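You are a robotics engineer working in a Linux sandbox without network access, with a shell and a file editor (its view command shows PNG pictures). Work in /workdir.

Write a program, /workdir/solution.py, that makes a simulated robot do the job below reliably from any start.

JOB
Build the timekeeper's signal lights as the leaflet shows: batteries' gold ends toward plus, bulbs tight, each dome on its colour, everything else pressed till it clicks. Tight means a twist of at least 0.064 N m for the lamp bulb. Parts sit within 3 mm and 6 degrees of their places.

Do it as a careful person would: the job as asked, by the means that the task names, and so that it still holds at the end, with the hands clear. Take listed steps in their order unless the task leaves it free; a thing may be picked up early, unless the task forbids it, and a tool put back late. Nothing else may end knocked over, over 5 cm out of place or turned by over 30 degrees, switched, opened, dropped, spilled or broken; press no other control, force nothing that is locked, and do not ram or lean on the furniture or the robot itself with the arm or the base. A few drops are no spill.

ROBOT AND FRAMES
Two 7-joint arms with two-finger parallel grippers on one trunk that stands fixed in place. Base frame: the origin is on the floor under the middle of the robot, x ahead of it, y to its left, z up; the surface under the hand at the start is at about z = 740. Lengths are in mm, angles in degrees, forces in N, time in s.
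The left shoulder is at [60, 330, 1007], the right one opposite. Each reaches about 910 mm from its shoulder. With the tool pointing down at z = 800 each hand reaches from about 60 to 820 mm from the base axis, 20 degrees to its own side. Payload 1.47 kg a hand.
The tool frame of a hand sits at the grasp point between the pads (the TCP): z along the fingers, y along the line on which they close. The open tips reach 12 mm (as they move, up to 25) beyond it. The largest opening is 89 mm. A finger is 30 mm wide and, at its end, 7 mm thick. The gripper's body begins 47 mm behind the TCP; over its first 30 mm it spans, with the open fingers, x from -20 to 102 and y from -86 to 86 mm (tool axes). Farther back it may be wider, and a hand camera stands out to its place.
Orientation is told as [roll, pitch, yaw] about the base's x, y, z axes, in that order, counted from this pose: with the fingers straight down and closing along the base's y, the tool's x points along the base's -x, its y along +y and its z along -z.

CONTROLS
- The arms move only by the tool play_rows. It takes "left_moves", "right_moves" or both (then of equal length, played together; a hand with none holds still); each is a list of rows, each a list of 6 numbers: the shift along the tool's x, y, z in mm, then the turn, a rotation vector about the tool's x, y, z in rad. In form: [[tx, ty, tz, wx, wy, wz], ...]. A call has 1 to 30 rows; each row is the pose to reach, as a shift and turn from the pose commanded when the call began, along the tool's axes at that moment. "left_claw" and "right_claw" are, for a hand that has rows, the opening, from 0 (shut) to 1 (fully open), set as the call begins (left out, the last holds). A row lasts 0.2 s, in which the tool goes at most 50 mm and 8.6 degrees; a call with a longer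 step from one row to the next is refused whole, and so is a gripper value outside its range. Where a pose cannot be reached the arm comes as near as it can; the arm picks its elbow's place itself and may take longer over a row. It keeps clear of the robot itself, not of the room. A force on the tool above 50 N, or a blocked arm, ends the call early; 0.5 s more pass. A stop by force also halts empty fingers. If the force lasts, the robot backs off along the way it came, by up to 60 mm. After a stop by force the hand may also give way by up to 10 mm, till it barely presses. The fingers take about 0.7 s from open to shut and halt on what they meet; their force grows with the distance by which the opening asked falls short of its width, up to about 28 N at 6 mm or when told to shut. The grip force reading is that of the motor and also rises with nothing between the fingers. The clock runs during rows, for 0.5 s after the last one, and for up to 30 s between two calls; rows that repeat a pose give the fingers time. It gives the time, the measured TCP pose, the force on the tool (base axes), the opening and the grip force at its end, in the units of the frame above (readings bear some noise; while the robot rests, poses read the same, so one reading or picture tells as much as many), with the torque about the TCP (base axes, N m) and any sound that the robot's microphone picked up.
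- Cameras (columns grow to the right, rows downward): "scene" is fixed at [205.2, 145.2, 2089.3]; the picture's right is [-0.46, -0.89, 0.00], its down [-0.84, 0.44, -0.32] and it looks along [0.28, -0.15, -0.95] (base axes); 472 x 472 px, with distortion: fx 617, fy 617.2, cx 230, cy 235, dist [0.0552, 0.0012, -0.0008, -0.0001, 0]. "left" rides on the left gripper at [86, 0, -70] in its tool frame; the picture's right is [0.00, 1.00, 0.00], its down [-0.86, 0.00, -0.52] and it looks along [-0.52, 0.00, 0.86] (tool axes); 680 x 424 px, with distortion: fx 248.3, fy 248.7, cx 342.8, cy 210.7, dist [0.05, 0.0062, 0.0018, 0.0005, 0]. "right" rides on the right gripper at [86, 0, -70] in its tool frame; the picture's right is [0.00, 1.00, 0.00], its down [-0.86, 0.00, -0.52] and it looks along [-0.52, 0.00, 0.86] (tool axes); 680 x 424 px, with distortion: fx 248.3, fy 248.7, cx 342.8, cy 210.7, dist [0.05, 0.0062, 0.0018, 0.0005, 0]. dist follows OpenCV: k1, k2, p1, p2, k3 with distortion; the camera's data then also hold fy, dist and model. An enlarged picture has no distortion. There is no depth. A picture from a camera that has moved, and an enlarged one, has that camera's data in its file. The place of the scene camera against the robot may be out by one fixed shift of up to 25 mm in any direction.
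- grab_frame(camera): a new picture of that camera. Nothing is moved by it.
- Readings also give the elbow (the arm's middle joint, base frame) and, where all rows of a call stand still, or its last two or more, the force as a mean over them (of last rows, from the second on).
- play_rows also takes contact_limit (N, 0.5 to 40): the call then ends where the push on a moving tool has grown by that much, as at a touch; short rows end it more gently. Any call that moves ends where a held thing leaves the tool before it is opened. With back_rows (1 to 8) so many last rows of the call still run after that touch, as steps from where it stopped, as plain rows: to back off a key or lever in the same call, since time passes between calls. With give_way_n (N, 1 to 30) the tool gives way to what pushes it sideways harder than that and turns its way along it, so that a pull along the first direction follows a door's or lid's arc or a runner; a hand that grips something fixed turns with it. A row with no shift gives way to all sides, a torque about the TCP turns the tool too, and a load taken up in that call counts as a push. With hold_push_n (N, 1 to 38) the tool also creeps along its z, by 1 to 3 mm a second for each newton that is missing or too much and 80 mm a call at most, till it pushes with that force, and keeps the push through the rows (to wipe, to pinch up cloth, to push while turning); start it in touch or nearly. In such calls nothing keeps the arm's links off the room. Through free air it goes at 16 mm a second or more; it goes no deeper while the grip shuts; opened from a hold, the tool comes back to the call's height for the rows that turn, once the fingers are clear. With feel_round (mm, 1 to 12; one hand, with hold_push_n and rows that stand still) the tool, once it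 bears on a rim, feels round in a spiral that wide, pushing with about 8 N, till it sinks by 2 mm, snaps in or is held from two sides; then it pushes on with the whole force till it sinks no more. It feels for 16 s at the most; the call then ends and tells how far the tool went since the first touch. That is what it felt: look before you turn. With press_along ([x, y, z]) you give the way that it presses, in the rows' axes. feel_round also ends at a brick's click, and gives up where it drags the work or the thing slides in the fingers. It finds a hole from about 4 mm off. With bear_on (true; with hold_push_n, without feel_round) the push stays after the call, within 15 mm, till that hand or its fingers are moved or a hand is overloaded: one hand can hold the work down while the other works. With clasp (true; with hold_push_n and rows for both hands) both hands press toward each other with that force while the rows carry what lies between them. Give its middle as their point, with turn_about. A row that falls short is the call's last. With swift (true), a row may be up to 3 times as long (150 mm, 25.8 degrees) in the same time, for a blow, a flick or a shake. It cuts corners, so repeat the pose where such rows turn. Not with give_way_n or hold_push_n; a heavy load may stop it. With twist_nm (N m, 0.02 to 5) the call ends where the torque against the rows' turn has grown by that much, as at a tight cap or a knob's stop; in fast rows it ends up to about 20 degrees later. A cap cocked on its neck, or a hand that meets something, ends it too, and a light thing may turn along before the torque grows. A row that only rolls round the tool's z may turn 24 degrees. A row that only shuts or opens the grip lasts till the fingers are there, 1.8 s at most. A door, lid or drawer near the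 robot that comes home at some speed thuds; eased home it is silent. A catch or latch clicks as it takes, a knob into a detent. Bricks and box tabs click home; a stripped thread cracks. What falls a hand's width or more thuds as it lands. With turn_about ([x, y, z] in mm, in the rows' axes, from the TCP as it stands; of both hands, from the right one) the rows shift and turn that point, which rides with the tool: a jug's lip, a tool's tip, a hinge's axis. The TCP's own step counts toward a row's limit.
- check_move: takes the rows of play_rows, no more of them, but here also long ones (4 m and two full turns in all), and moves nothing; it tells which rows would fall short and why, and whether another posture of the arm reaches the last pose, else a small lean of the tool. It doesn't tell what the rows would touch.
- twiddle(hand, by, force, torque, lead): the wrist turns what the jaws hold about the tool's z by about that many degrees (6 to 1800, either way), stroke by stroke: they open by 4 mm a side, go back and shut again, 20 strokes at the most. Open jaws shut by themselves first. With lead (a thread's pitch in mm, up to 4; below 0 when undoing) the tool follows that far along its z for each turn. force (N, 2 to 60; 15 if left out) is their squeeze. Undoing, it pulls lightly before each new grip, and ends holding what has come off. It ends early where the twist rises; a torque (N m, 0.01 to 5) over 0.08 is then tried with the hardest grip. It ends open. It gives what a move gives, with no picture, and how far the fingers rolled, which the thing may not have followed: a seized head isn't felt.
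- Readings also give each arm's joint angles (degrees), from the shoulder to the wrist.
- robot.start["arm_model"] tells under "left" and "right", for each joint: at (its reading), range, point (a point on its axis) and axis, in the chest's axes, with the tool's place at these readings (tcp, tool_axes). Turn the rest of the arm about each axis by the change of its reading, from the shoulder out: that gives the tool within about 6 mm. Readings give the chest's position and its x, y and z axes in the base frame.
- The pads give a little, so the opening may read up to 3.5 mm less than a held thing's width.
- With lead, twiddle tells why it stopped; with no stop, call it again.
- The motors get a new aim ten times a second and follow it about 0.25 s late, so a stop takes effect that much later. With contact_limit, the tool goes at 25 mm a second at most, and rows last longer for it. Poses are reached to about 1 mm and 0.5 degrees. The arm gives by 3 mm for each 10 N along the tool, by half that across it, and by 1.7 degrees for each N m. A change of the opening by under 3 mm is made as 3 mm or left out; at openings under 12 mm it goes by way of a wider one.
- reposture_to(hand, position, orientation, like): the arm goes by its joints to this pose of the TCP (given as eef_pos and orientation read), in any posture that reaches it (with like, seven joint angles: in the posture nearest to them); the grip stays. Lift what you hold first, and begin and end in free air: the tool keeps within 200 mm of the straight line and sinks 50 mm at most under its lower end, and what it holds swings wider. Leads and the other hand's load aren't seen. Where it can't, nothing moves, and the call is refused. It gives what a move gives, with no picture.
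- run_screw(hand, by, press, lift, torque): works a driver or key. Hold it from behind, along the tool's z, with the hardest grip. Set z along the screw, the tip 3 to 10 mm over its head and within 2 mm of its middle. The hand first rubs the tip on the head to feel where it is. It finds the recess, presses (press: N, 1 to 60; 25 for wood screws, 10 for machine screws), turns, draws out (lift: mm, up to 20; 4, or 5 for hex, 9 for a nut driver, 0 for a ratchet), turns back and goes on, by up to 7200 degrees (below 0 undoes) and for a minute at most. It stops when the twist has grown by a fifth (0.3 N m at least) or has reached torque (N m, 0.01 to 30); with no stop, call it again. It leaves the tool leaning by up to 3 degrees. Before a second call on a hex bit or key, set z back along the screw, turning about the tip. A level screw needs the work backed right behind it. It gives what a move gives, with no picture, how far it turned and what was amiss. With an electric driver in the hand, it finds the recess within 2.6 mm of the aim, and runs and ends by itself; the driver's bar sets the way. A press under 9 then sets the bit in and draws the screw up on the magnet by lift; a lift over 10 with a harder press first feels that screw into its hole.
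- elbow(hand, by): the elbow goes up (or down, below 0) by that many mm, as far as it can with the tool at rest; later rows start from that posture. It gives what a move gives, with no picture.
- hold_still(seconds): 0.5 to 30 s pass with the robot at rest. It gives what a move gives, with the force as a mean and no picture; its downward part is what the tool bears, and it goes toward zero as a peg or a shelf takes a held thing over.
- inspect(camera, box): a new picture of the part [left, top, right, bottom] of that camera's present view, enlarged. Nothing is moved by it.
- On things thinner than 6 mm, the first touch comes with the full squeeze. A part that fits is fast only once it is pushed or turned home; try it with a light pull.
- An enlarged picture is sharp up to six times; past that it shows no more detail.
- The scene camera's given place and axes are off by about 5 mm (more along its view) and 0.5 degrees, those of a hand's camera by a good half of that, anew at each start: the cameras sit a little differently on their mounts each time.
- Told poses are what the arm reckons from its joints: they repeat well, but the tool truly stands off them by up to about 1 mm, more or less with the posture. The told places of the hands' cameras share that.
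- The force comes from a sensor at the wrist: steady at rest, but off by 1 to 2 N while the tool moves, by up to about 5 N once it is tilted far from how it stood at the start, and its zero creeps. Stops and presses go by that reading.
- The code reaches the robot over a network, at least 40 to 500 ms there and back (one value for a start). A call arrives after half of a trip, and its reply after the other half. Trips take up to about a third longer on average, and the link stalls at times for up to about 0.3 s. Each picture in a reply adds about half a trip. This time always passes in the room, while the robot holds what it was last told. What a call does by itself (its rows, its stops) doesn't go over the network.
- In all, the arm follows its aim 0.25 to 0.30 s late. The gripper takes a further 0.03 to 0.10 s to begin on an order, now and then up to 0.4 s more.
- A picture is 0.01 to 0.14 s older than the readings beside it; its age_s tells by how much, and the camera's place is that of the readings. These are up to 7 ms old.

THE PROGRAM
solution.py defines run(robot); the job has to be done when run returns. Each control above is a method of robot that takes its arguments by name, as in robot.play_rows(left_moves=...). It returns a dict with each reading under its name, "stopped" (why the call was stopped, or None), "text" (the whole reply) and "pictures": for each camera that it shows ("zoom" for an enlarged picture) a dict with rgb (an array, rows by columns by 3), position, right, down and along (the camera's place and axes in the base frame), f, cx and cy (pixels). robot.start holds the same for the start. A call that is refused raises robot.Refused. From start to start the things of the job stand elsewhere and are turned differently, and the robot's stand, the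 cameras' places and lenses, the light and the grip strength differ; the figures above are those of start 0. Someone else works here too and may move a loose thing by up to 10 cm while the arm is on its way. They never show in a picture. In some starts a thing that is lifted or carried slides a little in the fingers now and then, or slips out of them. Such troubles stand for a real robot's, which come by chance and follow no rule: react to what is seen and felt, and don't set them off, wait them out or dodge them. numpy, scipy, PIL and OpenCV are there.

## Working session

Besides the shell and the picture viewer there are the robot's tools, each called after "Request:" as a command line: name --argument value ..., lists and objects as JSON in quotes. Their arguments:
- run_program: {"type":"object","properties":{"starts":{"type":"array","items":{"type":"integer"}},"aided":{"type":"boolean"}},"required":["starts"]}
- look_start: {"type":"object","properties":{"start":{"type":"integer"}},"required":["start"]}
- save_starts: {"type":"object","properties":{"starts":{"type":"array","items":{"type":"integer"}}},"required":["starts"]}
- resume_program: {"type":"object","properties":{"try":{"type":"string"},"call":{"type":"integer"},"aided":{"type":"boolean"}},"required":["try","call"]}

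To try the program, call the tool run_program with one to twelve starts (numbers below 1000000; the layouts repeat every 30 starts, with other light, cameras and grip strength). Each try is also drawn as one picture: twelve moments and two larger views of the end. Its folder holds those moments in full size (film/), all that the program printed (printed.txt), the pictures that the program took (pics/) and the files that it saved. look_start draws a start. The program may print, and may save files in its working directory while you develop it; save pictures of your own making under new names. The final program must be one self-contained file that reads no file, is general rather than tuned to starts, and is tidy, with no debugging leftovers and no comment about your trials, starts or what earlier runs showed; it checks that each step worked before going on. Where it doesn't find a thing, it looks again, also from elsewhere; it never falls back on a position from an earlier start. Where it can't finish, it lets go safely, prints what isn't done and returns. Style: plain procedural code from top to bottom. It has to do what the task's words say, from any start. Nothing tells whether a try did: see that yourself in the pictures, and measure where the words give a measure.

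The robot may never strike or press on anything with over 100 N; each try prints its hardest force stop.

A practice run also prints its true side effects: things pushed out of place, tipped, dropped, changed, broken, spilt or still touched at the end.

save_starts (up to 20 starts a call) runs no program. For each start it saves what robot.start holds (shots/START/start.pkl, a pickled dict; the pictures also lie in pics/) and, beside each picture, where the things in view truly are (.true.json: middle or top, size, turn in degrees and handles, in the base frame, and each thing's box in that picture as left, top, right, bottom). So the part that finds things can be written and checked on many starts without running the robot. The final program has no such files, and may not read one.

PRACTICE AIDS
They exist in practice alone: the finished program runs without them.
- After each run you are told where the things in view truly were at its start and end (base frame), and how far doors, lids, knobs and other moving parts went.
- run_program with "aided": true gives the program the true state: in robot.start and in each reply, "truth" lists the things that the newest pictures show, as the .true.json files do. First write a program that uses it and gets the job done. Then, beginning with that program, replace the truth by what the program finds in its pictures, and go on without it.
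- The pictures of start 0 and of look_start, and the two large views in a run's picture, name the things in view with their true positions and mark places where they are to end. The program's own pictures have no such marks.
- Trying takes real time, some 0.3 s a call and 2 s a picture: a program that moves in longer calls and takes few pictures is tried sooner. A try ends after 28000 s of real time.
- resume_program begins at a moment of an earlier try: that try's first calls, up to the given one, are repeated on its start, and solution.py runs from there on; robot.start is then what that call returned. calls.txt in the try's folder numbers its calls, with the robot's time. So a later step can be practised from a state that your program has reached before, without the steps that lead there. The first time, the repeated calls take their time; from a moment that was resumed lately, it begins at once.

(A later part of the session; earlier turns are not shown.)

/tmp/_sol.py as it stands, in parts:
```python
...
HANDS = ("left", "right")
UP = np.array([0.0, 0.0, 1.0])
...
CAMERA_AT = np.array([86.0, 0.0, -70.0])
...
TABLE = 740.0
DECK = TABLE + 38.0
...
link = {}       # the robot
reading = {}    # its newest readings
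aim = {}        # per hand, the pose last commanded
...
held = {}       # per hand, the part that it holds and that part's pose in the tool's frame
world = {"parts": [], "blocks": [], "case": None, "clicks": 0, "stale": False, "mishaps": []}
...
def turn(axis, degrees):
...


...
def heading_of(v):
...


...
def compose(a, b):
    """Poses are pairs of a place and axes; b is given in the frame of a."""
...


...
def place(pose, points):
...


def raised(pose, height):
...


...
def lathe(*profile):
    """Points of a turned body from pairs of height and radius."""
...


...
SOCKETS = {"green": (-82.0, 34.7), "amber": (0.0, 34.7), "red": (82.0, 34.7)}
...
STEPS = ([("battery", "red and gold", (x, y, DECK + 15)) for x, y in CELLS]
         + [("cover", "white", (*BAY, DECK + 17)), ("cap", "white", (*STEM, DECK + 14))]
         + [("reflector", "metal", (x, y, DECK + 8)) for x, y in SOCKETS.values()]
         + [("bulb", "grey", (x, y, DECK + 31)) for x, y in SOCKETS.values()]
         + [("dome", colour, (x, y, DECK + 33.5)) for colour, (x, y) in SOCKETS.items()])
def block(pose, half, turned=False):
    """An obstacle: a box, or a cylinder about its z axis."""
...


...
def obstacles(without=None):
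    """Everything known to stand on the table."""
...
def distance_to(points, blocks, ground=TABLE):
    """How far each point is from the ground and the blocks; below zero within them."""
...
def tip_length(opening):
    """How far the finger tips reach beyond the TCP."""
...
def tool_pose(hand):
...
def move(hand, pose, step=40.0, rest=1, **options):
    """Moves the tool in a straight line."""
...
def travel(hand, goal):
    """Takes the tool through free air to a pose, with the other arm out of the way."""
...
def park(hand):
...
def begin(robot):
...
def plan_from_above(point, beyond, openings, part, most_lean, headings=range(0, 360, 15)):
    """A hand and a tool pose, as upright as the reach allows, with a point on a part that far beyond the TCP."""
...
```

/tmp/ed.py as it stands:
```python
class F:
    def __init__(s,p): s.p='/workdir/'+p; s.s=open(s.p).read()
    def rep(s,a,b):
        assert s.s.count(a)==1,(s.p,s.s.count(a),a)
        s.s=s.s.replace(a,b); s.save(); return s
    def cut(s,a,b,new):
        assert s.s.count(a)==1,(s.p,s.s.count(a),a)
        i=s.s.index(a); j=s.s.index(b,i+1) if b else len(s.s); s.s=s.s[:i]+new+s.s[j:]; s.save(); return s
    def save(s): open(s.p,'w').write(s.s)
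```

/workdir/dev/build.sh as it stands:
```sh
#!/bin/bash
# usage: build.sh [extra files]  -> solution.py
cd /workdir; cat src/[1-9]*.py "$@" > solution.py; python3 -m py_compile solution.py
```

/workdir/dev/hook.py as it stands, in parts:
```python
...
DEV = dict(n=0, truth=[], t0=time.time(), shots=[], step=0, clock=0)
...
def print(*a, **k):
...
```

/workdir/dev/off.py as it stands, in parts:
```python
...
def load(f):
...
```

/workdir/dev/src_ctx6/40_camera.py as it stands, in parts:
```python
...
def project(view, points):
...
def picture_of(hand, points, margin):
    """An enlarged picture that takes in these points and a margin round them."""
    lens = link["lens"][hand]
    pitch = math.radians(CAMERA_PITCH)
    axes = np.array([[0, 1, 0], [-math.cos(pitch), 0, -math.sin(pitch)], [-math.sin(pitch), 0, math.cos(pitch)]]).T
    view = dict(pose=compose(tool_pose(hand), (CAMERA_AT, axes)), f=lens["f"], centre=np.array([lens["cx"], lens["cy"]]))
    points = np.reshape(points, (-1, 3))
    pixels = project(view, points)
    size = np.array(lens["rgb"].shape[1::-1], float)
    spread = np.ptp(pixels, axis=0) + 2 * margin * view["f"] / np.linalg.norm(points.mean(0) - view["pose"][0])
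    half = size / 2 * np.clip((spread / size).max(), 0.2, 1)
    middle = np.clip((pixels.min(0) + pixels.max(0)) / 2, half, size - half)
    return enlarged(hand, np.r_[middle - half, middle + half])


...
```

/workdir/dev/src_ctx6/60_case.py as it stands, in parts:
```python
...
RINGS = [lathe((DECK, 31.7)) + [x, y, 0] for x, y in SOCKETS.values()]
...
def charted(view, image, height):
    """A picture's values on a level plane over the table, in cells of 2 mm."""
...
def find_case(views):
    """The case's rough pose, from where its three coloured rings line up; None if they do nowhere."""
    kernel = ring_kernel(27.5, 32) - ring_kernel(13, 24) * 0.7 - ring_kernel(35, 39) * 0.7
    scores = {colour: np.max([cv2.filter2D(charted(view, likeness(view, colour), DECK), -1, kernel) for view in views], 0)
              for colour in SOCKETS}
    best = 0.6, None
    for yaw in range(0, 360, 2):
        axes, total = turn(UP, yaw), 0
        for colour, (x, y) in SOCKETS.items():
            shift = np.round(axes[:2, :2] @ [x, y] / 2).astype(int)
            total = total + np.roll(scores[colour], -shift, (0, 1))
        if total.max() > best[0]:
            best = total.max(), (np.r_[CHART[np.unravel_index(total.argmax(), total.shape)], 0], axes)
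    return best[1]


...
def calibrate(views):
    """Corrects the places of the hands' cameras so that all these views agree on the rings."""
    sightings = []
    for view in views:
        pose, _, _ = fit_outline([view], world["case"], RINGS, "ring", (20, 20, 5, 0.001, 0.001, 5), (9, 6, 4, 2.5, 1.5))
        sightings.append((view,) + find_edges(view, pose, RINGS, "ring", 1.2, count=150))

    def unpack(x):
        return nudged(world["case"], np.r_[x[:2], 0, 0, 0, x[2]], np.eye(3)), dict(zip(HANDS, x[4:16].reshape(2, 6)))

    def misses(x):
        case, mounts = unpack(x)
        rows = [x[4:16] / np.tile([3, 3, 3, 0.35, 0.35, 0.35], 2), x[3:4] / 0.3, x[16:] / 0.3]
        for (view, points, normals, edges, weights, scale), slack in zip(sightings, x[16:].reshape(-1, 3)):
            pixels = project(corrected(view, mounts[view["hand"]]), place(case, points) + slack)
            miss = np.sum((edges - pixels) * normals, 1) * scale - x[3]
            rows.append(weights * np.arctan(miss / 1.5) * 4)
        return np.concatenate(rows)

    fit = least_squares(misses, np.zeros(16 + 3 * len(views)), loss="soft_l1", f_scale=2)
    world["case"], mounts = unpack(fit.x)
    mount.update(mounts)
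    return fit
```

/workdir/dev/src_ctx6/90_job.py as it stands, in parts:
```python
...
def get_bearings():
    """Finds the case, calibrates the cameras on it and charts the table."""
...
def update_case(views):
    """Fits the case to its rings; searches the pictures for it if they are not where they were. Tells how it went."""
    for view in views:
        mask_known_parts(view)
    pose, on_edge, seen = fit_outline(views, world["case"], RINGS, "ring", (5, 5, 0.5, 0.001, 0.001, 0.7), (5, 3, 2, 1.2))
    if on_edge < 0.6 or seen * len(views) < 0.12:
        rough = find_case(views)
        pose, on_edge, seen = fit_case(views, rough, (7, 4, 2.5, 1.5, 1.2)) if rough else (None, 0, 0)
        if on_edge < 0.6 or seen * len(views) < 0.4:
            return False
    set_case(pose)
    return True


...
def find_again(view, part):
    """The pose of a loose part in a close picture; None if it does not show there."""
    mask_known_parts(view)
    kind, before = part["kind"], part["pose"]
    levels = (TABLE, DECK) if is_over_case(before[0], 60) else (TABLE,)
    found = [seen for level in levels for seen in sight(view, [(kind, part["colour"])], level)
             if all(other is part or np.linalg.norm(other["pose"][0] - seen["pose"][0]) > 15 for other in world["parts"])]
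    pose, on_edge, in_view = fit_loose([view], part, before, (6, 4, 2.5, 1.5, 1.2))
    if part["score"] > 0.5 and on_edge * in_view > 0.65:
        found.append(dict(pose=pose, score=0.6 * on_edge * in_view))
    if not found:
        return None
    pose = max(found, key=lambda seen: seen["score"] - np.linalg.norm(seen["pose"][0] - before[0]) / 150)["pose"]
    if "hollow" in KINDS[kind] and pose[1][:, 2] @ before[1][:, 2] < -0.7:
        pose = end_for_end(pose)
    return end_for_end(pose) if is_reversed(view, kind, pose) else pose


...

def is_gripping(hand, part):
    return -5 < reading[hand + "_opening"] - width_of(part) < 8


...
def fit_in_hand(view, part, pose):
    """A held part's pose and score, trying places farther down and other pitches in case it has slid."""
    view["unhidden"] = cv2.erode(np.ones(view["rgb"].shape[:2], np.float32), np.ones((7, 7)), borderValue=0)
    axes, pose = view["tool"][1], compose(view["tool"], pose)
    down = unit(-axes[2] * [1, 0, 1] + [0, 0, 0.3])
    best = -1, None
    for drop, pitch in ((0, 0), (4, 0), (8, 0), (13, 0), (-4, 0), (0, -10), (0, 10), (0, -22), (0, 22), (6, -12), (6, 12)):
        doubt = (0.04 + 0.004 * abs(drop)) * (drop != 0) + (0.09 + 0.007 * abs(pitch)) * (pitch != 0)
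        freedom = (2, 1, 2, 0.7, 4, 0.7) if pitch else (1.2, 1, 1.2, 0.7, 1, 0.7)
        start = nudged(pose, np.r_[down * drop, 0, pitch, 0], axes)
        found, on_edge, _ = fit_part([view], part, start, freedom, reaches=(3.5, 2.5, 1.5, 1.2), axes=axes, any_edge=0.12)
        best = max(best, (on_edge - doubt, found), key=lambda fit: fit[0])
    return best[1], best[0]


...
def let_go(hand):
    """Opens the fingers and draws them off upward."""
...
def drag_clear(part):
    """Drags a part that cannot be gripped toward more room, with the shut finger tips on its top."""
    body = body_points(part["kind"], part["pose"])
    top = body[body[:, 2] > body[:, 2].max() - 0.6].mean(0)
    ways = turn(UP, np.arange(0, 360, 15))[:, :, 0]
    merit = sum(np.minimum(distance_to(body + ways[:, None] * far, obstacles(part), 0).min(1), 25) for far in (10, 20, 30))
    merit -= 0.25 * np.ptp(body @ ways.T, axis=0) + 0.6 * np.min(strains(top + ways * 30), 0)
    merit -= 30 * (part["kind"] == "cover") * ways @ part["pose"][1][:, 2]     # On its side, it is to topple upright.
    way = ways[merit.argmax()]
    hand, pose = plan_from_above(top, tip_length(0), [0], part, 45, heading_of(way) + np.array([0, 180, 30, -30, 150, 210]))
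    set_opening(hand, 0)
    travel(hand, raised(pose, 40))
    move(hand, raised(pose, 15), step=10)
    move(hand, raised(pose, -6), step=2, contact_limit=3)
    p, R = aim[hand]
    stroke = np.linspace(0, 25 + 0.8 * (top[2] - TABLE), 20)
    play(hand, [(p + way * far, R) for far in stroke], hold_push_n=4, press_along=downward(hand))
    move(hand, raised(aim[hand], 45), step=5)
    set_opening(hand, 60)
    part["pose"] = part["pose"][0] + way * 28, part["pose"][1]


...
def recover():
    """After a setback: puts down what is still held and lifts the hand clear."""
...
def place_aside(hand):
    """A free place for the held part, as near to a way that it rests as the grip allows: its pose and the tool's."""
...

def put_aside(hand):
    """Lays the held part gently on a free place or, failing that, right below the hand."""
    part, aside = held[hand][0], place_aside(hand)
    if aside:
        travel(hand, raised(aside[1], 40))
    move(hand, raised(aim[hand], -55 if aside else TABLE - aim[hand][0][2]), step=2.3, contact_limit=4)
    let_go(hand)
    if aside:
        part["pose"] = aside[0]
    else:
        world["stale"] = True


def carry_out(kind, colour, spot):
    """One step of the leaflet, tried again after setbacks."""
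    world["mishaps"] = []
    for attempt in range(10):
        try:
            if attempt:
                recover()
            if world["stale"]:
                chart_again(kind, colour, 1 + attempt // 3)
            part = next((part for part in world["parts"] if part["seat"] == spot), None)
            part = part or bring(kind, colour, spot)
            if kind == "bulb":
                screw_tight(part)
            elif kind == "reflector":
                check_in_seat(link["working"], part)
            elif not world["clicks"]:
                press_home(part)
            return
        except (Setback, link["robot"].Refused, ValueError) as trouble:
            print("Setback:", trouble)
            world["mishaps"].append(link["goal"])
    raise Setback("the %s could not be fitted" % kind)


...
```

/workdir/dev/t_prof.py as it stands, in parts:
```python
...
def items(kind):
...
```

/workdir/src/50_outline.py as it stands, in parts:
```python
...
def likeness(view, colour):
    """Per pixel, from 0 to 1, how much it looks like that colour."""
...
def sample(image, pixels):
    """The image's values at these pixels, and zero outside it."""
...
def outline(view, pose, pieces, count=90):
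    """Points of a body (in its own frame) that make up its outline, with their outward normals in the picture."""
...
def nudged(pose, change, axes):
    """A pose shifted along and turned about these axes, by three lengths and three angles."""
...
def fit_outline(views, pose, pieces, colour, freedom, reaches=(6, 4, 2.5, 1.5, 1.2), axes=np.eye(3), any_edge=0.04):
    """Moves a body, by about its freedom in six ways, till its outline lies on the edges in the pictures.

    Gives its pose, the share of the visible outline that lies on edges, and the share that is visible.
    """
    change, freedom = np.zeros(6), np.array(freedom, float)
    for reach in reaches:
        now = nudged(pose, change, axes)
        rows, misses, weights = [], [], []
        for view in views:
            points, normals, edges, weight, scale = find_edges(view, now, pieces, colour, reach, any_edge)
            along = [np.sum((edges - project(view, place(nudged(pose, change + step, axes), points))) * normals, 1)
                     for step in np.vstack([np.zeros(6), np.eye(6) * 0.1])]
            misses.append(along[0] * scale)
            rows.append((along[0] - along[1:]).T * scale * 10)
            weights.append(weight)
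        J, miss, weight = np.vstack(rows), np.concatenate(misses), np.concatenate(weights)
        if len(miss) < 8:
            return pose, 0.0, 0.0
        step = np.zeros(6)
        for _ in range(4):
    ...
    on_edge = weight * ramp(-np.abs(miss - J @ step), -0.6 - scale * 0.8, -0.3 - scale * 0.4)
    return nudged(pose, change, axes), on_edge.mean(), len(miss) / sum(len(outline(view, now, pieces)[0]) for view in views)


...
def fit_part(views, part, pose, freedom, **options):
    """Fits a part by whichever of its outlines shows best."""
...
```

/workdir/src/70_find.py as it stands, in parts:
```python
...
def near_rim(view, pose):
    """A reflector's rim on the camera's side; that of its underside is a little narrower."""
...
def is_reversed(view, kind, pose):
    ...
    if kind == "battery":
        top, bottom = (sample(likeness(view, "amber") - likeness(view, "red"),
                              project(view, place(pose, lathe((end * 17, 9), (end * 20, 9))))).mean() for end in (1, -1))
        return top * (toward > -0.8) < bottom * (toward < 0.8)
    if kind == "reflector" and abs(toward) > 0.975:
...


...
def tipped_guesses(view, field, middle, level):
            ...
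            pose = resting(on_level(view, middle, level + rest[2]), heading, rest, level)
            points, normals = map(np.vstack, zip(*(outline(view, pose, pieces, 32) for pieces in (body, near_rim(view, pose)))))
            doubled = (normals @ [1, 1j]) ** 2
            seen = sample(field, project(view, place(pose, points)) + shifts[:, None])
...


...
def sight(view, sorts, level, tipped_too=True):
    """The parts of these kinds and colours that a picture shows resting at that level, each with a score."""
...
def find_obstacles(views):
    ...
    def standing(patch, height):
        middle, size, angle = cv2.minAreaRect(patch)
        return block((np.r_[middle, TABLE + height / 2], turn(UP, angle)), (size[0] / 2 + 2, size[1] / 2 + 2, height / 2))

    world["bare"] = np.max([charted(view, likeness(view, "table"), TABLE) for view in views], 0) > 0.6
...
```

```bash
cd /workdir; cat > /tmp/e.py <<'EOF'
exec(open('/workdir/dev/ed.py').read())
F('src/40_camera.py').rep('''    view = dict(pose=compose(tool_pose(hand), (CAMERA_AT, axes)), f=lens["f"], centre=np.array([lens["cx"], lens["cy"]]))
''','''    view = dict(pose=compose(tool_pose(hand), (CAMERA_AT, axes)), f=lens["f"], centre=np.r_[lens["cx"], lens["cy"]])
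''')
F('src/50_outline.py').rep('''    return nudged(pose, change, axes), on_edge.mean(), len(miss) / sum(len(outline(view, now, pieces)[0]) for view in views)
''','''    whole = sum(len(outline(view, now, pieces)[0]) for view in views)
    return nudged(pose, change, axes), on_edge.mean(), len(miss) / whole
''')
F('src/60_case.py').rep('''    scores = {colour: np.max([cv2.filter2D(charted(view, likeness(view, colour), DECK), -1, kernel) for view in views], 0)
              for colour in SOCKETS}
''','''    scores = {colour: np.max([cv2.filter2D(charted(view, likeness(view, colour), DECK), -1, kernel)
                              for view in views], 0) for colour in SOCKETS}
''').rep('''        pose, _, _ = fit_outline([view], world["case"], RINGS, "ring", (20, 20, 5, 0.001, 0.001, 5), (9, 6, 4, 2.5, 1.5))
''','''        pose = fit_outline([view], world["case"], RINGS, "ring", (20, 20, 5, 0.001, 0.001, 5), (9, 6, 4, 2.5, 1.5))[0]
''')
F('src/70_find.py').rep('''        top, bottom = (sample(likeness(view, "amber") - likeness(view, "red"),
                              project(view, place(pose, lathe((end * 17, 9), (end * 20, 9))))).mean() for end in (1, -1))
''','''        golden = likeness(view, "amber") - likeness(view, "red")
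        top, bottom = (sample(golden, project(view, place(pose, lathe((end * 17, 9), (end * 20, 9))))).mean()
                       for end in (1, -1))
''').rep('''            points, normals = map(np.vstack, zip(*(outline(view, pose, pieces, 32) for pieces in (body, near_rim(view, pose)))))
''','''            outlines = [outline(view, pose, pieces, 32) for pieces in (body, near_rim(view, pose))]
            points, normals = map(np.vstack, zip(*outlines))
''').rep('''        middle, size, angle = cv2.minAreaRect(patch)
        return block((np.r_[middle, TABLE + height / 2], turn(UP, angle)), (size[0] / 2 + 2, size[1] / 2 + 2, height / 2))
''','''        middle, size, angle = cv2.minAreaRect(patch)
        return block((np.r_[middle, TABLE + height / 2], turn(UP, angle)), np.r_[np.add(size, 4), height] / 2)
''')
f=F('src/90_job.py')
f.rep('''    pose, on_edge, seen = fit_outline(views, world["case"], RINGS, "ring", (5, 5, 0.5, 0.001, 0.001, 0.7), (5, 3, 2, 1.2))
''','''    freedom = 5, 5, 0.5, 0.001, 0.001, 0.7
    pose, on_edge, seen = fit_outline(views, world["case"], RINGS, "ring", freedom, (5, 3, 2, 1.2))
''')
f.rep('''    found = [seen for level in levels for seen in sight(view, [(kind, part["colour"])], level)
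             if all(other is part or np.linalg.norm(other["pose"][0] - seen["pose"][0]) > 15 for other in world["parts"])]
''','''    others = [other["pose"][0] for other in world["parts"] if other is not part]
    found = [seen for level in levels for seen in sight(view, [(kind, part["colour"])], level)
             if all(np.linalg.norm(other - seen["pose"][0]) > 15 for other in others)]
''')
f.rep('''    for drop, pitch in ((0, 0), (4, 0), (8, 0), (13, 0), (-4, 0), (0, -10), (0, 10), (0, -22), (0, 22), (6, -12), (6, 12)):
''','''    for drop, pitch in SLIDES:
''').rep('''        found, on_edge, _ = fit_part([view], part, start, freedom, reaches=(3.5, 2.5, 1.5, 1.2), axes=axes, any_edge=0.12)
''','''        found, on_edge, _ = fit_part([view], part, start, freedom, reaches=(3.5, 2.5, 1.5, 1.2), axes=axes,
                                     any_edge=0.12)
''').rep('''def is_gripping(hand, part):''','''# How a held part may have slid: how far down, and by what pitch.
SLIDES = ((0, 0), (4, 0), (8, 0), (13, 0), (-4, 0), (0, -10), (0, 10), (0, -22), (0, 22), (6, -12), (6, 12))


def is_gripping(hand, part):''')
f.rep('''    merit = sum(np.minimum(distance_to(body + ways[:, None] * far, obstacles(part), 0).min(1), 25) for far in (10, 20, 30))
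''','''    merit = sum(np.minimum(distance_to(body + ways[:, None] * far, obstacles(part), 0).min(1), 25)
                for far in (10, 20, 30))
''').rep('''    hand, pose = plan_from_above(top, tip_length(0), [0], part, 45, heading_of(way) + np.array([0, 180, 30, -30, 150, 210]))
''','''    headings = heading_of(way) + np.array([0, 180, 30, -30, 150, 210])
    hand, pose = plan_from_above(top, tip_length(0), [0], part, 45, headings)
''')
EOF
python3 /tmp/e.py; awk 'length>120{print FILENAME":"FNR": "length}' src/*.py; cat dev/x_rests.py; python3 - <<'EOF'
import pickle
for s in (0,1,2,5,6,12,13):
    d=pickle.load(open('/workdir/shots/%d/start.pkl'%s,'rb')); print(s,d['left_eef_pos'])
EOF
```

```text
RESTS = {'reflector': [(90, 20.5), (180, 8), (90, 20.5), (0, 8)], 'cap': [(90, 15.9), (180, 9.7), (90, 15.9), (0, 9.7)], 'cover': [(90, 61.3), (180, 16.4), (90, 61.3), (0, 16.4)]}
def shoot(part):
    views = []
    h = heading_of(part['pose'][1][:, 2]) if abs(part['pose'][1][2, 2]) < 0.9 else 0
    for dist, headings, slants in ((380, range(0, 360, 30), (0, 12)), (200, (h - 20, h, h + 20), (24, 36)), (200, (h + 160, h + 180, h + 200), (24, 36)), (200, range(0, 360, 30), (0,))):
        try: hand = go_to_view(part['pose'][0], [link['working']], dist, headings, slants, part)
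        except Setback as e: print(e); continue
        views.append(picture_of(hand, part['pose'][0], 55 + max(KINDS[part['kind']]['half'])) if dist < 300 else enlarged(hand, [124, 0, 560, 272]))
    t = _true(part, part['pose'])
    print(part['kind'], 'believed', part['pose'][0], 'tilt %.0f' % angle_between(part['pose'][1][:, 2], UP), 'true', t['centre'], t['tilt'], t['yaw'], 'h %.0f' % h)
    part['pose'] = np.r_[t['centre'][:2], part['pose'][0][2]], part['pose'][1]
    return views[-1]
def run(robot):
    global fit_part
    begin(robot)
    get_bearings()
    real_fit = fit_part
    for kind, colour in (('reflector', 'metal'), ('cap', 'white'), ('cover', 'white')):
        try:
            fit_part = real_fit
            part = min(loose_parts(kind, colour), key=lambda p: np.linalg.norm(p['pose'][0] - [520, 0, 0]))
            top = locate(part)
            fit_part = lambda views, part, pose, freedom, **k: (pose, 1, 1)
            for rest in RESTS[kind]:
                takes, best = grip_options(part, part['pose'], 0.3), dict(cost=np.inf)
                for spot in free_spots(part):
                    for heading in range(0, 360, 45):
                        goal = resting(spot, heading, rest)
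                        plan = best_transfer(takes, grip_options(part, goal, 0.3))
                        if plan['cost'] < best['cost']: best = dict(plan, goal=goal)
                print(kind, rest, 'cost', best['cost'], *([] if 'goal' not in best else [angle_between(best[k][1][:, 2], -UP) for k in ('take', 'give')]))
                if 'goal' not in best: break
                take(part, best, top)
                lay_down(best['hand'], best['goal'], best['give'][1])
                top = shoot(part)
        except Setback as e:
            print('SETBACK', e); recover()
0 [444.1, 131.1, 1022.2]
1 [368.1, 132.8, 1076.8]
2 [399.6, 233.5, 1065.7]
5 [414.9, 206.7, 1033.0]
6 [465.5, 270.1, 1007.6]
12 [430.4, 170.1, 1060.2]
13 [424.1, 184.1, 1076.2]
```

```bash
cd /workdir; cat > /tmp/e.py <<'EOF'
exec(open('/workdir/dev/ed.py').read())
f=F('src/90_job.py')
f.cut('''def put_aside(hand):''','''def carry_out(''','''def set_down(hand, depth):
    """Lowers the held part till it bears, that far at the most, and lets go."""
    move(hand, raised(aim[hand], -depth), step=2.3, contact_limit=4)
    let_go(hand)


def put_aside(hand):
    """Lays the held part gently on a free place or, failing that, right below the hand."""
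    part, aside = held[hand][0], place_aside(hand)
    if aside:
        travel(hand, raised(aside[1], 40))
        set_down(hand, 55)
        part["pose"] = aside[0]
    else:
        set_down(hand, aim[hand][0][2] - TABLE)
        world["stale"] = True


''')
f.cut('''def run(robot):''',None,'''def finish():
    """Leaves the hands empty and clear of the work."""
    try:
        recover()
        if link["working"]:
            park(link["working"])
    except (Setback, link["robot"].Refused, ValueError) as trouble:
        print("The hand could not be parked:", trouble)
        for hand in list(held):
            set_down(hand, aim[hand][0][2] - TABLE)


def run(robot):
    begin(robot)
    left_to_do = list(STEPS)
    try:
        get_bearings()
        while left_to_do:
            carry_out(*left_to_do[0])
            del left_to_do[0]
    except Exception as trouble:
        print("Stopped:", trouble)
        print("Not done:", ", ".join(step[0] for step in left_to_do))
    finish()
''')
EOF
python3 /tmp/e.py; grep -n -E 'STEP|INJ|!!!' runs/023_start12/log.txt | cut -c1-200; grep -n -A12 'INJECTED drop of cover' runs/023_start12/log.txt | cut -c1-220
```

```text
1:!!! layout 12 /workdir/runs/023_start12
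25:STEP 0 battery red and gold call 32 real 244
43:!!!   [46] after ['heard: thud']
45:!!! INJECTED drop of battery from 115 at [479.9 244.7 753.1]
46:!!! Setback: the battery has slipped out
117:STEP 1 battery red and gold call 96 real 422
135:!!!   [110] after ['heard: thud']
137:!!! INJECTED drop of battery from 115 at [401.5 249.  752.9]
138:!!! Setback: the battery has slipped out
206:STEP 2 cover white call 157 real 557
223:!!!   [170] after ['heard: thud']
225:!!! INJECTED drop of cover from 90 at [679.5 268.2 755.8]
226:!!! Setback: the cover has slipped out
225:!!! INJECTED drop of cover from 90 at [679.5 268.2 755.8]
226-!!! Setback: the cover has slipped out
227-  #172 351s <module>/recover play l [678.9 268.4 899.8] F[-0.2  0.4 -0.1] op 0.0   J6,32,0,82,0,64,11
228-  #173 354s park/travel repo l [ 230.9  619.9 1030.3] F[-0.1  0.5 -0.3] op 0.0   J-60,-27,1,132,0,74,0
229-  #174 358s survey/travel repo r [ 356.5 -229.9 1069.2] F[-0.1  0.4  0. ] op 0.0   J18,-45,3,142,-3,68,22
230-  #176 359s survey/travel repo r [ 526.5 -230.6 1068.3] F[-0.2  0.5  0.2] op 0.0   J15,-12,-1,118,-4,58,15
231-  #178 361s survey/travel repo r [ 697.2 -230.1 1068.7] F[-0.7  0.4  0.3] op 0.0   J12,21,-3,77,-1,65,10
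232-  #180 364s park/travel repo r [ 230.6 -620.1 1029.8] F[-0.1  0.3  0. ] op 0.0   J-60,-27,1,132,0,75,0
233-  #181 368s survey/travel repo l [ 357.3  230.3 1069.1] F[-0.2  0.1 -0.1] op 0.0   J18,-45,3,142,-3,68,21
234-  #183 370s survey/travel repo l [ 526.8  230.2 1068.2] F[-0.2  0.1 -0.3] op 0.0   J15,-12,-1,118,-4,58,15
235-  #185 372s survey/travel repo l [ 697.   230.7 1069. ] F[-0.6  0.2  0. ] op 0.0   J12,21,-3,77,-1,65,9
236-    case ok=True d[0.5 0.3] dyaw 0.09 [0.3 0.4]
237-  CHART [('cap', [415.0, -75.0], np.float64(0.87)), ('dom', [709.0, 42.0], np.float64(0.94)), ('ref', [742.0, -210.0], np.float64(0.99)), ('bul', [393.0, 7.0], np.float64(0.8)), ('ref', [607.0, -287.0], np.float64(0.
```

```bash
cd /workdir; cat > /tmp/x.py <<'EOF'

def run(robot):
    st = pickle.load(open('/workdir/runs/023_start12/state2.pkl', 'rb'))
    for k in ('world', 'held', 'aim', 'arm', 'mount', 'reading'): globals()[k].update(st[k])
    link.update(robot=robot, lens=st['lens'], working='left', goal=None); DEV['n'] = 172
    reading.update({name: value for name, value in robot.start.items() if name.startswith(HANDS)})
    aim['left'] = tool_pose('left'); world['stale'] = True
    carry_out(*STEPS[2])
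    print('end clock %.0f' % DEV['clock'])
EOF
dev/build.sh dev/hook.py /tmp/x.py; sed -n 168,175p runs/023_start12/calls.txt | cut -c1-150
```

```text
168 345.4 s play_rows
169 346.8 s play_rows
170 348.3 s play_rows
171 350.0 s play_rows
172 351.4 s play_rows
173 354.3 s reposture_to
174 357.5 s reposture_to
175 357.6 s inspect
```

Request:
resume_program --try "023_start12" --call 172 --aided true

```text
start 12: the program ran to its end; ended at 768 s after 203 calls; force stops 0; side effects: none; picture: runs/024_start12/film.png
truly, at the start (base frame, mm): signal case middle [573.0, -17.0, 769.0], turned -90.0 degrees; lamp reflector middle [741.0, -211.0, 748.0], turned 153.0 degrees; lamp reflector middle [527.0, -279.0, 748.0], turned 49.0 degrees; lamp reflector middle [606.0, -287.0, 748.0], turned 115.0 degrees; thick battery middle [401.0, 249.0, 753.0], turned 119.0 degrees; thick battery middle [479.0, 245.0, 753.0], turned 176.0 degrees; battery cover middle [679.0, 268.0, 756.0], turned 5.0 degrees; lamp bulb middle [502.0, -346.0, 752.0], turned 19.0 degrees; lamp bulb middle [392.0, 7.0, 752.0], turned 22.0 degrees; lamp bulb middle [738.0, -352.0, 752.0], turned 12.0 degrees; green dome middle [727.0, -98.0, 767.0], turned 23.0 degrees; amber dome middle [416.0, -228.0, 767.0], turned 30.0 degrees; red dome middle [708.0, 41.0, 767.0], turned 27.0 degrees; button cap middle [413.0, -78.0, 750.0], turned -54.0 degrees; bulb holder middle [583.0, -207.0, 750.0], turned -90.0 degrees; battery rest middle [548.0, 178.0, 745.0], turned -90.0 degrees
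truly, at the end (base frame, mm): signal case middle [572.0, -17.0, 769.0], turned -90.0 degrees; lamp reflector middle [741.0, -211.0, 748.0], turned 153.0 degrees; lamp reflector middle [527.0, -279.0, 748.0], turned 49.0 degrees; lamp reflector middle [606.0, -287.0, 748.0], turned 115.0 degrees; thick battery middle [528.0, 5.0, 793.0], turned -90.0 degrees; thick battery middle [528.0, 60.0, 793.0], turned -90.0 degrees; battery cover middle [528.0, 32.0, 795.0], turned 90.0 degrees; lamp bulb middle [502.0, -346.0, 752.0], turned 19.0 degrees; lamp bulb middle [392.0, 7.0, 752.0], turned 22.0 degrees; lamp bulb middle [738.0, -352.0, 752.0], turned 12.0 degrees; green dome middle [727.0, -98.0, 767.0], turned 23.0 degrees; amber dome middle [416.0, -228.0, 767.0], turned 30.0 degrees; red dome middle [717.0, 19.0, 767.0], turned -64.0 degrees; button cap middle [413.0, -78.0, 750.0], turned -54.0 degrees; battery rest middle [548.0, 178.0, 745.0], turned -90.0 degrees; bulb holder middle [583.0, -207.0, 750.0], turned -90.0 degrees
[2/225] Setback: no grip takes the cover to its seat
[2/267] Setback: no grip takes the cover to its seat
[2/313] Setback: no grip takes the cover to its seat
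[2/375] end clock 768
```

```bash
cd /workdir; grep -E 'PLAN|!!!|drag_clear|CHART' runs/024_start12/log.txt | cut -c1-200 | head -120; ls runs/024_start12/v*.pkl | tr '\n' ' ' | sed 's/runs\/024_start12\///g'
```

```text
  CHART [('cap', [414.0, -77.0], np.float64(0.88)), ('dom', [709.0, 41.0], np.float64(0.94)), ('ref', [741.0, -210.0], np.float64(0.99)), ('bul', [393.0, 7.0], np.float64(0.78)), ('ref', [529.0, -279.
  PLAN cover [671.6 219.1 760.3] cost inf left to_seat True lean 90/165 [530.1  33.2 795. ]
  #193 397s drag_clear/travel repo l [671.7 219.7 844.7] F[-0.5  0.2 -0.2] op 0.0   J9,36,1,86,-1,57,-78
  #194 398s bring/drag_clear play l [671.7 218.9 819.7] F[-0.3  0.  -0.2] op 0.0   J9,38,1,87,-1,54,-78
  #195 401s bring/drag_clear play l [671.8 218.9 805.4] F[-0.6  0.3  0.4] op 0.0 {'contact_limit': 3} ['stopped in row 10 (left hand): the force on the tool changed by as much as was asked; the comman
  #196 406s bring/drag_clear play l [672.9 162.7 805.3] F[-0.1  1.8  3.8] op 0.0 {'hold_push_n': 4}  J13,42,2,83,-2,54,-73
  #197 408s bring/drag_clear play l [671.4 161.3 847.5] F[-0.5  0.1 -0.4] op 0.0   J13,38,3,82,-2,59,-73
  #198 410s drag_clear/set_opening play l [671.3 161.4 847.2] F[-0.5  0.2 -0.4] op 60.1   J13,38,3,82,-2,59,-73
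  PLAN cover [672.2 161.5 759.9] cost inf left to_seat True lean 86/165 [530.1  33.2 795. ]
  #201 417s drag_clear/set_opening play l [671.6 201.5 880.6] F[-0.4  0.1 -0.1] op 0.0   J12,35,1,81,-5,64,-74
  #202 419s drag_clear/travel repo l [732.8 143.7 845.9] F[-0.6  0.3 -0.1] op 0.0   J14,56,3,51,-3,72,-73
  #203 420s bring/drag_clear play l [732.2 143.7 821.2] F[-0.4  0.1 -0.3] op 0.0   J13,57,3,53,-3,69,-73
  #204 423s bring/drag_clear play l [732.2 143.6 805.3] F[-0.7  0.  -0.2] op 0.0 {'contact_limit': 3} ['stopped in row 11 (left hand): the force on the tool changed by as much as was asked; the comman
  #205 428s bring/drag_clear play l [732.6  85.8 805.4] F[-0.5  1.8  4.7] op 0.0 {'hold_push_n': 4}  J18,66,3,40,-3,73,-68
  #206 431s bring/drag_clear play l [732.   84.5 846.5] F[-0.3  0.3 -0.4] op 0.0   J18,65,3,34,-3,79,-68
  #207 433s drag_clear/set_opening play l [732.2  85.  847. ] F[-0.6  0.5  0.1] op 60.1   J18,65,3,34,-3,79,-68
  PLAN cover [677.2 121.9 760.2] cost inf left to_seat True lean 90/165 [530.1  33.2 795. ]
  #210 442s drag_clear/set_opening play l [672.3 143.9 880.3] F[-0.6  0.3  0. ] op 0.0   J18,39,0,74,-4,67,-69
  #211 443s drag_clear/travel repo l [678.  121.9 844.3] F[-0.7  0.2 -0.1] op 0.0   J17,42,1,75,-1,61,-85
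  #212 444s bring/drag_clear play l [677.1 121.7 819.3] F[-0.6  0.  -0.3] op 0.0   J17,44,1,77,-1,58,-85
  #213 447s bring/drag_clear play l [677.3 121.6 805.4] F[-0.8  0.2  0.5] op 0.0 {'contact_limit': 3} ['stopped in row 10 (left hand): the force on the tool changed by as much as was asked; the comman
  #214 451s bring/drag_clear play l [638.8  83.8 802.5] F[3.1 3.3 3.1] op 0.0 {'hold_push_n': 4}  J21,41,2,85,-2,52,-80
  #215 454s bring/drag_clear play l [637.   81.3 844.8] F[-0.7  0.2 -0.2] op 0.0   J21,37,2,84,-2,58,-80
  #216 456s drag_clear/set_opening play l [637.   81.3 844.7] F[-0.7  0.1 -0.3] op 60.1   J21,37,2,84,-2,58,-80
  PLAN cover [671.6 123.  760.1] cost inf left to_seat True lean 90/165 [530.1  33.2 795. ]
  #219 466s drag_clear/set_opening play l [652.2  93.3 880.2] F[-0.6  0.2 -0.2] op 0.0   J20,38,0,76,5,65,78
  #220 468s drag_clear/travel repo l [672.1 123.3 845.1] F[-0.3  0.3 -0.2] op 0.0   J18,41,0,78,0,60,48
  #221 469s bring/drag_clear play l [671.6 123.5 819.3] F[-0.8  0.1  0. ] op 0.0   J18,43,0,79,0,57,48
  #222 472s bring/drag_clear play l [672.1 123.3 805.5] F[-0.5  0.3  0.1] op 0.0 {'contact_limit': 3} ['stopped in row 9 (left hand): the force on the tool changed by as much as was asked; the command
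  #223 476s bring/drag_clear play l [643.9  74.3 802.4] F[0.4 1.9 3.1] op 0.0 {'hold_push_n': 4}  J23,42,0,82,0,54,53
  #224 479s bring/drag_clear play l [643.1  73.5 845.2] F[-0.6  0.  -0.2] op 0.0   J23,39,0,81,0,59,53
  #225 481s drag_clear/set_opening play l [643.1  73.5 844.9] F[-0.8  0.  -0.2] op 60.1   J23,39,0,81,0,59,53
!!! Setback: no grip takes the cover to its seat
  PLAN cover [675.1 129.8 760.3] cost inf left to_seat True lean 90/165 [530.1  33.2 795. ]
  #231 493s drag_clear/set_opening play l [669.8 119.7 880.4] F[-0.8  0.  -0.4] op 0.0   J16,40,0,73,4,67,75
  #232 494s drag_clear/travel repo l [675.  129.5 845.6] F[-0.4  0.3 -0.5] op 0.0   J19,41,-1,77,1,61,77
  #233 496s bring/drag_clear play l [675.5 129.2 820. ] F[-0.7  0.2 -0.1] op 0.0   J19,43,-1,78,1,58,77
  #234 498s bring/drag_clear play l [674.8 129.5 805.6] F[-0.2  0.   0.7] op 0.0 {'contact_limit': 3} ['stopped in row 10 (left hand): the force on the tool changed by as much as was asked; the comman
  #235 503s bring/drag_clear play l [704.4 177.5 805.3] F[-0.5 -1.1  4.2] op 0.0 {'hold_push_n': 4}  J14,47,-1,73,1,58,72
  #236 506s bring/drag_clear play l [703.6 178.4 846.7] F[-0.7  0.4 -0.4] op 0.0   J14,45,-2,71,1,63,72
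  #237 507s drag_clear/set_opening play l [703.6 178.4 846.6] F[-0.8  0.5 -0.3] op 60.1   J14,45,-2,71,1,63,72
  PLAN cover [703.8 177.6 760.1] cost inf left to_seat True lean 90/165 [530.1  33.2 795. ]
  #241 516s drag_clear/set_opening play l [683.5 144.4 880.5] F[-0.1  0.1 -0.1] op 0.0   J14,41,0,71,5,68,73
  #242 517s drag_clear/travel repo l [704.5 176.9 845.2] F[-0.6  0.1 -0.2] op 0.0   J13,45,0,70,0,63,88
  #243 518s drag_clear/travel play l [704.2 176.8 845. ] F[-0.7  0.2  0. ] op 0.0   J13,45,0,71,0,63,88
  #244 519s bring/drag_clear play l [703.6 176.8 819.4] F[-1.   0.3  0.3] op 0.0   J13,47,0,72,0,60,88
  #245 522s bring/drag_clear play l [704.6 176.5 805.5] F[-0.7  0.2  0.5] op 0.0 {'contact_limit': 3} ['stopped in row 10 (left hand): the force on the tool changed by as much as was asked; the comman
  #246 526s bring/drag_clear play l [718.8 232.4 805.4] F[-1.5 -0.2  4.6] op 0.0 {'hold_push_n': 4}  J8,49,0,71,0,59,83
  #247 529s bring/drag_clear play l [718.2 232.3 848.2] F[-0.5  0.3 -0.3] op 0.0   J9,46,0,69,0,64,83
  #248 531s drag_clear/set_opening play l [718.3 232.4 848.3] F[-0.5  0.3 -0.2] op 60.1   J9,46,0,69,0,64,83
  PLAN cover [718.9 231.9 760.1] cost inf left to_seat True lean 90/165 [530.1  33.2 795. ]
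  #251 538s drag_clear/set_opening play l [706.1 196.1 880.3] F[-0.9  0.2  0.2] op 0.0   J9,44,1,65,3,71,69
  #252 540s drag_clear/travel repo l [719.6 232.5 844.1] F[-0.5  0.6  0.2] op 0.0   J9,46,-1,69,0,64,82
  #253 541s drag_clear/travel play l [719.2 232.4 845. ] F[-0.7  0.5 -0.2] op 0.0   J9,46,-1,69,0,64,82
  #254 542s bring/drag_clear play l [719.9 232.3 819.6] F[-0.5  0.1  0.1] op 0.0   J9,48,-1,70,0,61,82
  #255 545s bring/drag_clear play l [720.  232.  805.4] F[-0.7  0.4  0.3] op 0.0 {'contact_limit': 3} ['stopped in row 10 (left hand): the force on the tool changed by as much as was asked; the comman
  #256 549s bring/drag_clear play l [734.7 286.6 805.3] F[-0.9 -0.9  3.8] op 0.0 {'hold_push_n': 4}  J4,51,-1,67,1,61,77
  #257 552s bring/drag_clear play l [733.9 287.9 847.4] F[-0.7  0.1  0. ] op 0.0   J4,48,-2,65,1,66,77
  #258 554s drag_clear/set_opening play l [733.8 287.9 847.2] F[-0.8  0.2  0.1] op 60.1   J4,48,-2,65,1,66,77
  PLAN cover [733.6 286.5 760.2] cost inf left to_seat True lean 90/165 [530.1  33.2 795. ]
  #261 560s drag_clear/set_opening play l [720.9 250.5 880.2] F[-0.8  0.4 -0.2] op 0.0   J3,46,2,62,2,72,65
  #262 562s drag_clear/travel repo l [734.3 286.5 845. ] F[-1.3  0.5 -0.2] op 0.0   J3,48,0,65,0,66,48
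  #263 563s bring/drag_clear play l [734.  287.1 819.6] F[-0.8  0.4 -0.1] op 0.0   J3,50,0,66,0,63,48
  #264 566s bring/drag_clear play l [734.4 287.  805.5] F[-0.8  0.6  0.6] op 0.0 {'contact_limit': 3} ['stopped in row 11 (left hand): the force on the tool changed by as much as was asked; the comman
  #265 571s bring/drag_clear play l [749.6 341.  805.3] F[-1.7 -1.1  4.4] op 0.0 {'hold_push_n': 4}  J0,55,0,60,0,64,43
  #266 573s bring/drag_clear play l [748.7 342.8 847.9] F[-0.6  0.2 -0.4] op 0.0   J0,52,0,57,0,69,43
  #267 575s drag_clear/set_opening play l [748.7 342.8 847.8] F[-0.7  0.2 -0.4] op 60.1   J0,52,0,57,0,69,43
!!! Setback: no grip takes the cover to its seat
  PLAN cover [749.1 341.7 760.1] cost inf left to_seat True lean 90/165 [530.1  33.2 795. ]
  #271 585s drag_clear/set_opening play l [740.6 303.6 880.5] F[-0.7  0.6 -0.1] op 0.0   J0,48,0,59,4,71,89
  #272 586s drag_clear/travel repo l [749.2 342.1 844.9] F[-0.4  0.3 -0.1] op 0.0   J-1,52,0,58,0,69,74
  #273 587s bring/drag_clear play l [749.3 342.1 819.3] F[-0.8  0.4  0.2] op 0.0   J-1,54,0,59,0,65,74
  #274 590s bring/drag_clear play l [749.9 342.  805.5] F[-0.8  0.2  0.8] op 0.0 {'contact_limit': 3} ['stopped in row 10 (left hand): the force on the tool changed by as much as was asked; the comman
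  #275 594s bring/drag_clear play l [764.5 396.6 805.1] F[-1.3 -0.9  4.1] op 0.0 {'hold_push_n': 4}  J-5,61,0,48,0,69,69
  #276 597s bring/drag_clear play l [764.4 397.7 847.6] F[-0.7  0.1  0. ] op 0.0   J-5,60,0,44,0,74,69
  #277 599s drag_clear/set_opening play l [764.4 397.6 847.6] F[-0.7  0.1  0. ] op 60.1   J-5,60,0,44,0,74,69
  PLAN cover [763.1 395.6 760. ] cost inf left to_seat True lean 91/165 [530.1  33.2 795. ]
  #280 606s drag_clear/set_opening play l [756.4 359.  880. ] F[-1.1  0.3  0.1] op 0.0   J-3,55,0,47,5,77,85
  #281 607s drag_clear/travel repo l [763.3 396.  844.7] F[-0.8  0.4 -0.2] op 0.0   J-5,59,0,45,0,74,69
  #282 609s bring/drag_clear play l [763.6 396.1 819.6] F[-0.9  0.4 -0.1] op 0.0   J-5,60,0,47,0,71,69
  #283 611s bring/drag_clear play l [763.9 396.3 805.6] F[-0.4  0.4  0.8] op 0.0 {'contact_limit': 3} ['stopped in row 10 (left hand): the force on the tool changed by as much as was asked; the comman
  #284 616s bring/drag_clear play l [775.3 441.1 805.3] F[-0.6 -1.4  4. ] op 0.0 {'hold_push_n': 4} ['left hand out of reach, approached as far as the arm can: row 18 (row 18: the arm is stretched; sh
  #285 617s bring/drag_clear play l [773.9 442.6 812.3] F[-0.8  0.7 -0.1] op 0.0  ['left hand out of reach, approached as far as the arm can: row 3 (row 3: the arm is stretched; short by 6.0 mm '] J-8
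  #286 618s drag_clear/set_opening play l [773.9 442.6 812.4] F[-0.7  0.7 -0.2] op 60.1   J-8,75,0,21,0,82,66
  PLAN cover [773.9 441.  760.2] cost inf left to_seat True lean 90/165 [530.1  33.2 795. ]
  #291 628s drag_clear/set_opening play l [722.5 339.7 833.1] F[-0.7  0.4 -0.4] op 0.0   J27,41,-23,94,-41,39,102
  #292 630s drag_clear/travel repo l [712.8 339.3 859.5] F[-1.   0.2 -0.1] op 0.0   J28,36,-24,96,-41,41,101
  #293 632s drag_clear/travel repo l [765.4 439.2 860.5] F[-0.4  0.2  0.4] op 0.0   J-9,48,1,65,-1,57,51
  #294 633s drag_clear/travel repo l [770.5 439.2 845.5] F[-0.6 -0.2  0.2] op 0.0   J-9,51,1,63,0,56,51
  #295 635s drag_clear/travel play l [770.5 440.5 844.5] F[-0.7  0.  -0.2] op 0.0   J-9,51,1,63,0,56,51
  #296 636s bring/drag_clear play l [770.1 440.6 819.2] F[-0.8  0.1 -0.4] op 0.0   J-9,53,1,64,0,53,51
  #297 639s bring/drag_clear play l [770.5 440.8 807. ] F[-0.7  0.   0.7] op 0.0 {'contact_limit': 3} ['stopped in row 9 (left hand): the force on the tool changed by as much as was asked; the command
  #298 643s bring/drag_clear play l [742.7 392.2 806.9] F[-0.3  1.8  3.4] op 0.0 {'hold_push_n': 4}  J-5,45,0,79,-1,45,55
  #299 646s bring/drag_clear play l [741.7 390.5 848.1] F[-0.8  0.2 -0.2] op 0.0   J-5,42,0,78,-1,50,55
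  #300 648s drag_clear/set_opening play l [741.6 390.5 847.9] F[-0.8  0.2 -0.1] op 60.1   J-5,42,0,78,-1,50,55
  PLAN cover [745.9 394.5 759.6] cost inf left to_seat True lean 87/165 [530.1  33.2 795. ]
  #305 656s drag_clear/set_opening play l [711.7 333.1 833.3] F[-0.8  0.2 -0.1] op 0.0   J28,39,-23,96,-43,39,104
  #306 658s drag_clear/travel repo l [702.4 332.3 859.7] F[-0.6  0.8 -0.3] op 0.0   J29,35,-23,99,-43,41,103
  #307 659s drag_clear/travel repo l [787.2 356.5 860.3] F[-0.8  0.2 -0.3] op 0.0   J0,53,-2,57,2,60,87
  #308 660s drag_clear/travel repo l [792.2 356.9 845.7] F[-1.1  0.2  0.3] op 0.0   J0,55,-2,55,2,59,87
  #309 662s bring/drag_clear play l [791.8 356.5 819.9] F[-0.6  0.   0. ] op 0.0   J0,57,-2,57,2,56,87
  #310 664s bring/drag_clear play l [792.  356.5 805.6] F[-1.   0.2  0.9] op 0.0 {'contact_limit': 3} ['stopped in row 9 (left hand): the force on the tool changed by as much as was asked; the command
  #311 669s bring/drag_clear play l [763.2 305.8 785.9] F[-0.6  0.2 -0.3] op 0.0 {'hold_push_n': 4}  J4,52,-3,72,2,47,91
  #312 671s bring/drag_clear play l [763.7 306.5 831. ] F[-0.6  0.3  0.1] op 0.0   J4,48,-3,70,2,52,91
  #313 673s drag_clear/set_opening play l [763.7 306.4 830.8] F[-0.6  0.3  0.1] op 60.1   J4,48,-3,70,2,52,91
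!!! Setback: no grip takes the cover to its seat
  PLAN cover [736.6 381.7 756.1] cost 129 left to_seat False lean 30/60 [660.  380.  801.3]
  PLAN cover [660.8 380.2 801. ] cost 44 left to_seat True lean 60/30 [530.1  33.2 795. ]
!!! end clock 768
v0175.pkl v0178.pkl v0181.pkl v0185.pkl v0188.pkl v0190.pkl v0192.pkl v0200.pkl v0209.pkl v0218.pkl v0228.pkl v0230.pkl v0240.pkl v0250.pkl v0260.pkl v0270.pkl v0279.pkl v0290.pkl v0304.pkl v0316.pkl v0319.pkl v0323.pkl v0332.pkl v0341.pkl v0347.pkl v0356.pkl v0357.pkl v0359.pkl v0360.pkl v0368.pkl v0369.pkl 
```

```bash
cd /workdir; grep -n -A20 'def drag_clear' dev/src_ctx5/90_job.py; grep -l drag_clear runs/*/log.txt; python3 dev/vv.py 024 3 12:192 12:200 12:209 12:240 12:304 12:316
```

```text
331:def drag_clear(part):
332-    """Drags a part that cannot be gripped toward more room, with the shut finger tips on its top."""
333-    body = body_points(part["kind"], part["pose"])
334-    top = body[body[:, 2] > body[:, 2].max() - 0.6].mean(0)
335-    ways = turn(UP, np.arange(0, 360, 15))[:, :, 0]
336-    merit = sum(np.minimum(distance_to(body + ways[:, None] * far, obstacles(part), 0).min(1), 25) for far in (10, 20, 30))
337-    merit -= 0.25 * np.ptp(body @ ways.T, axis=0) + 0.6 * np.min(strains(top + ways * 30), 0)
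338-    way = ways[merit.argmax()]
339-    hand, pose = plan_from_above(top, tip_length(0), [0], part, 45, heading_of(way) + np.array([0, 180, 30, -30, 150, 210]))
340-    set_opening(hand, 0)
341-    travel(hand, raised(pose, 40))
342-    move(hand, raised(pose, 15), step=10)
343-    move(hand, raised(pose, -6), step=2, contact_limit=3)
344-    p, R = aim[hand]
345-    stroke = np.linspace(0, 25 + 0.8 * (top[2] - TABLE), 20)
346-    play(hand, [(p + way * far, R) for far in stroke], hold_push_n=4, press_along=downward(hand))
347-    move(hand, raised(aim[hand], 45), step=5)
348-    set_opening(hand, 60)
349-    part["pose"] = part["pose"][0] + way * 28, part["pose"][1]
350-
351-
runs/020_start4/log.txt
runs/020_start9/log.txt
runs/023_start10/log.txt
runs/024_start12/log.txt
```

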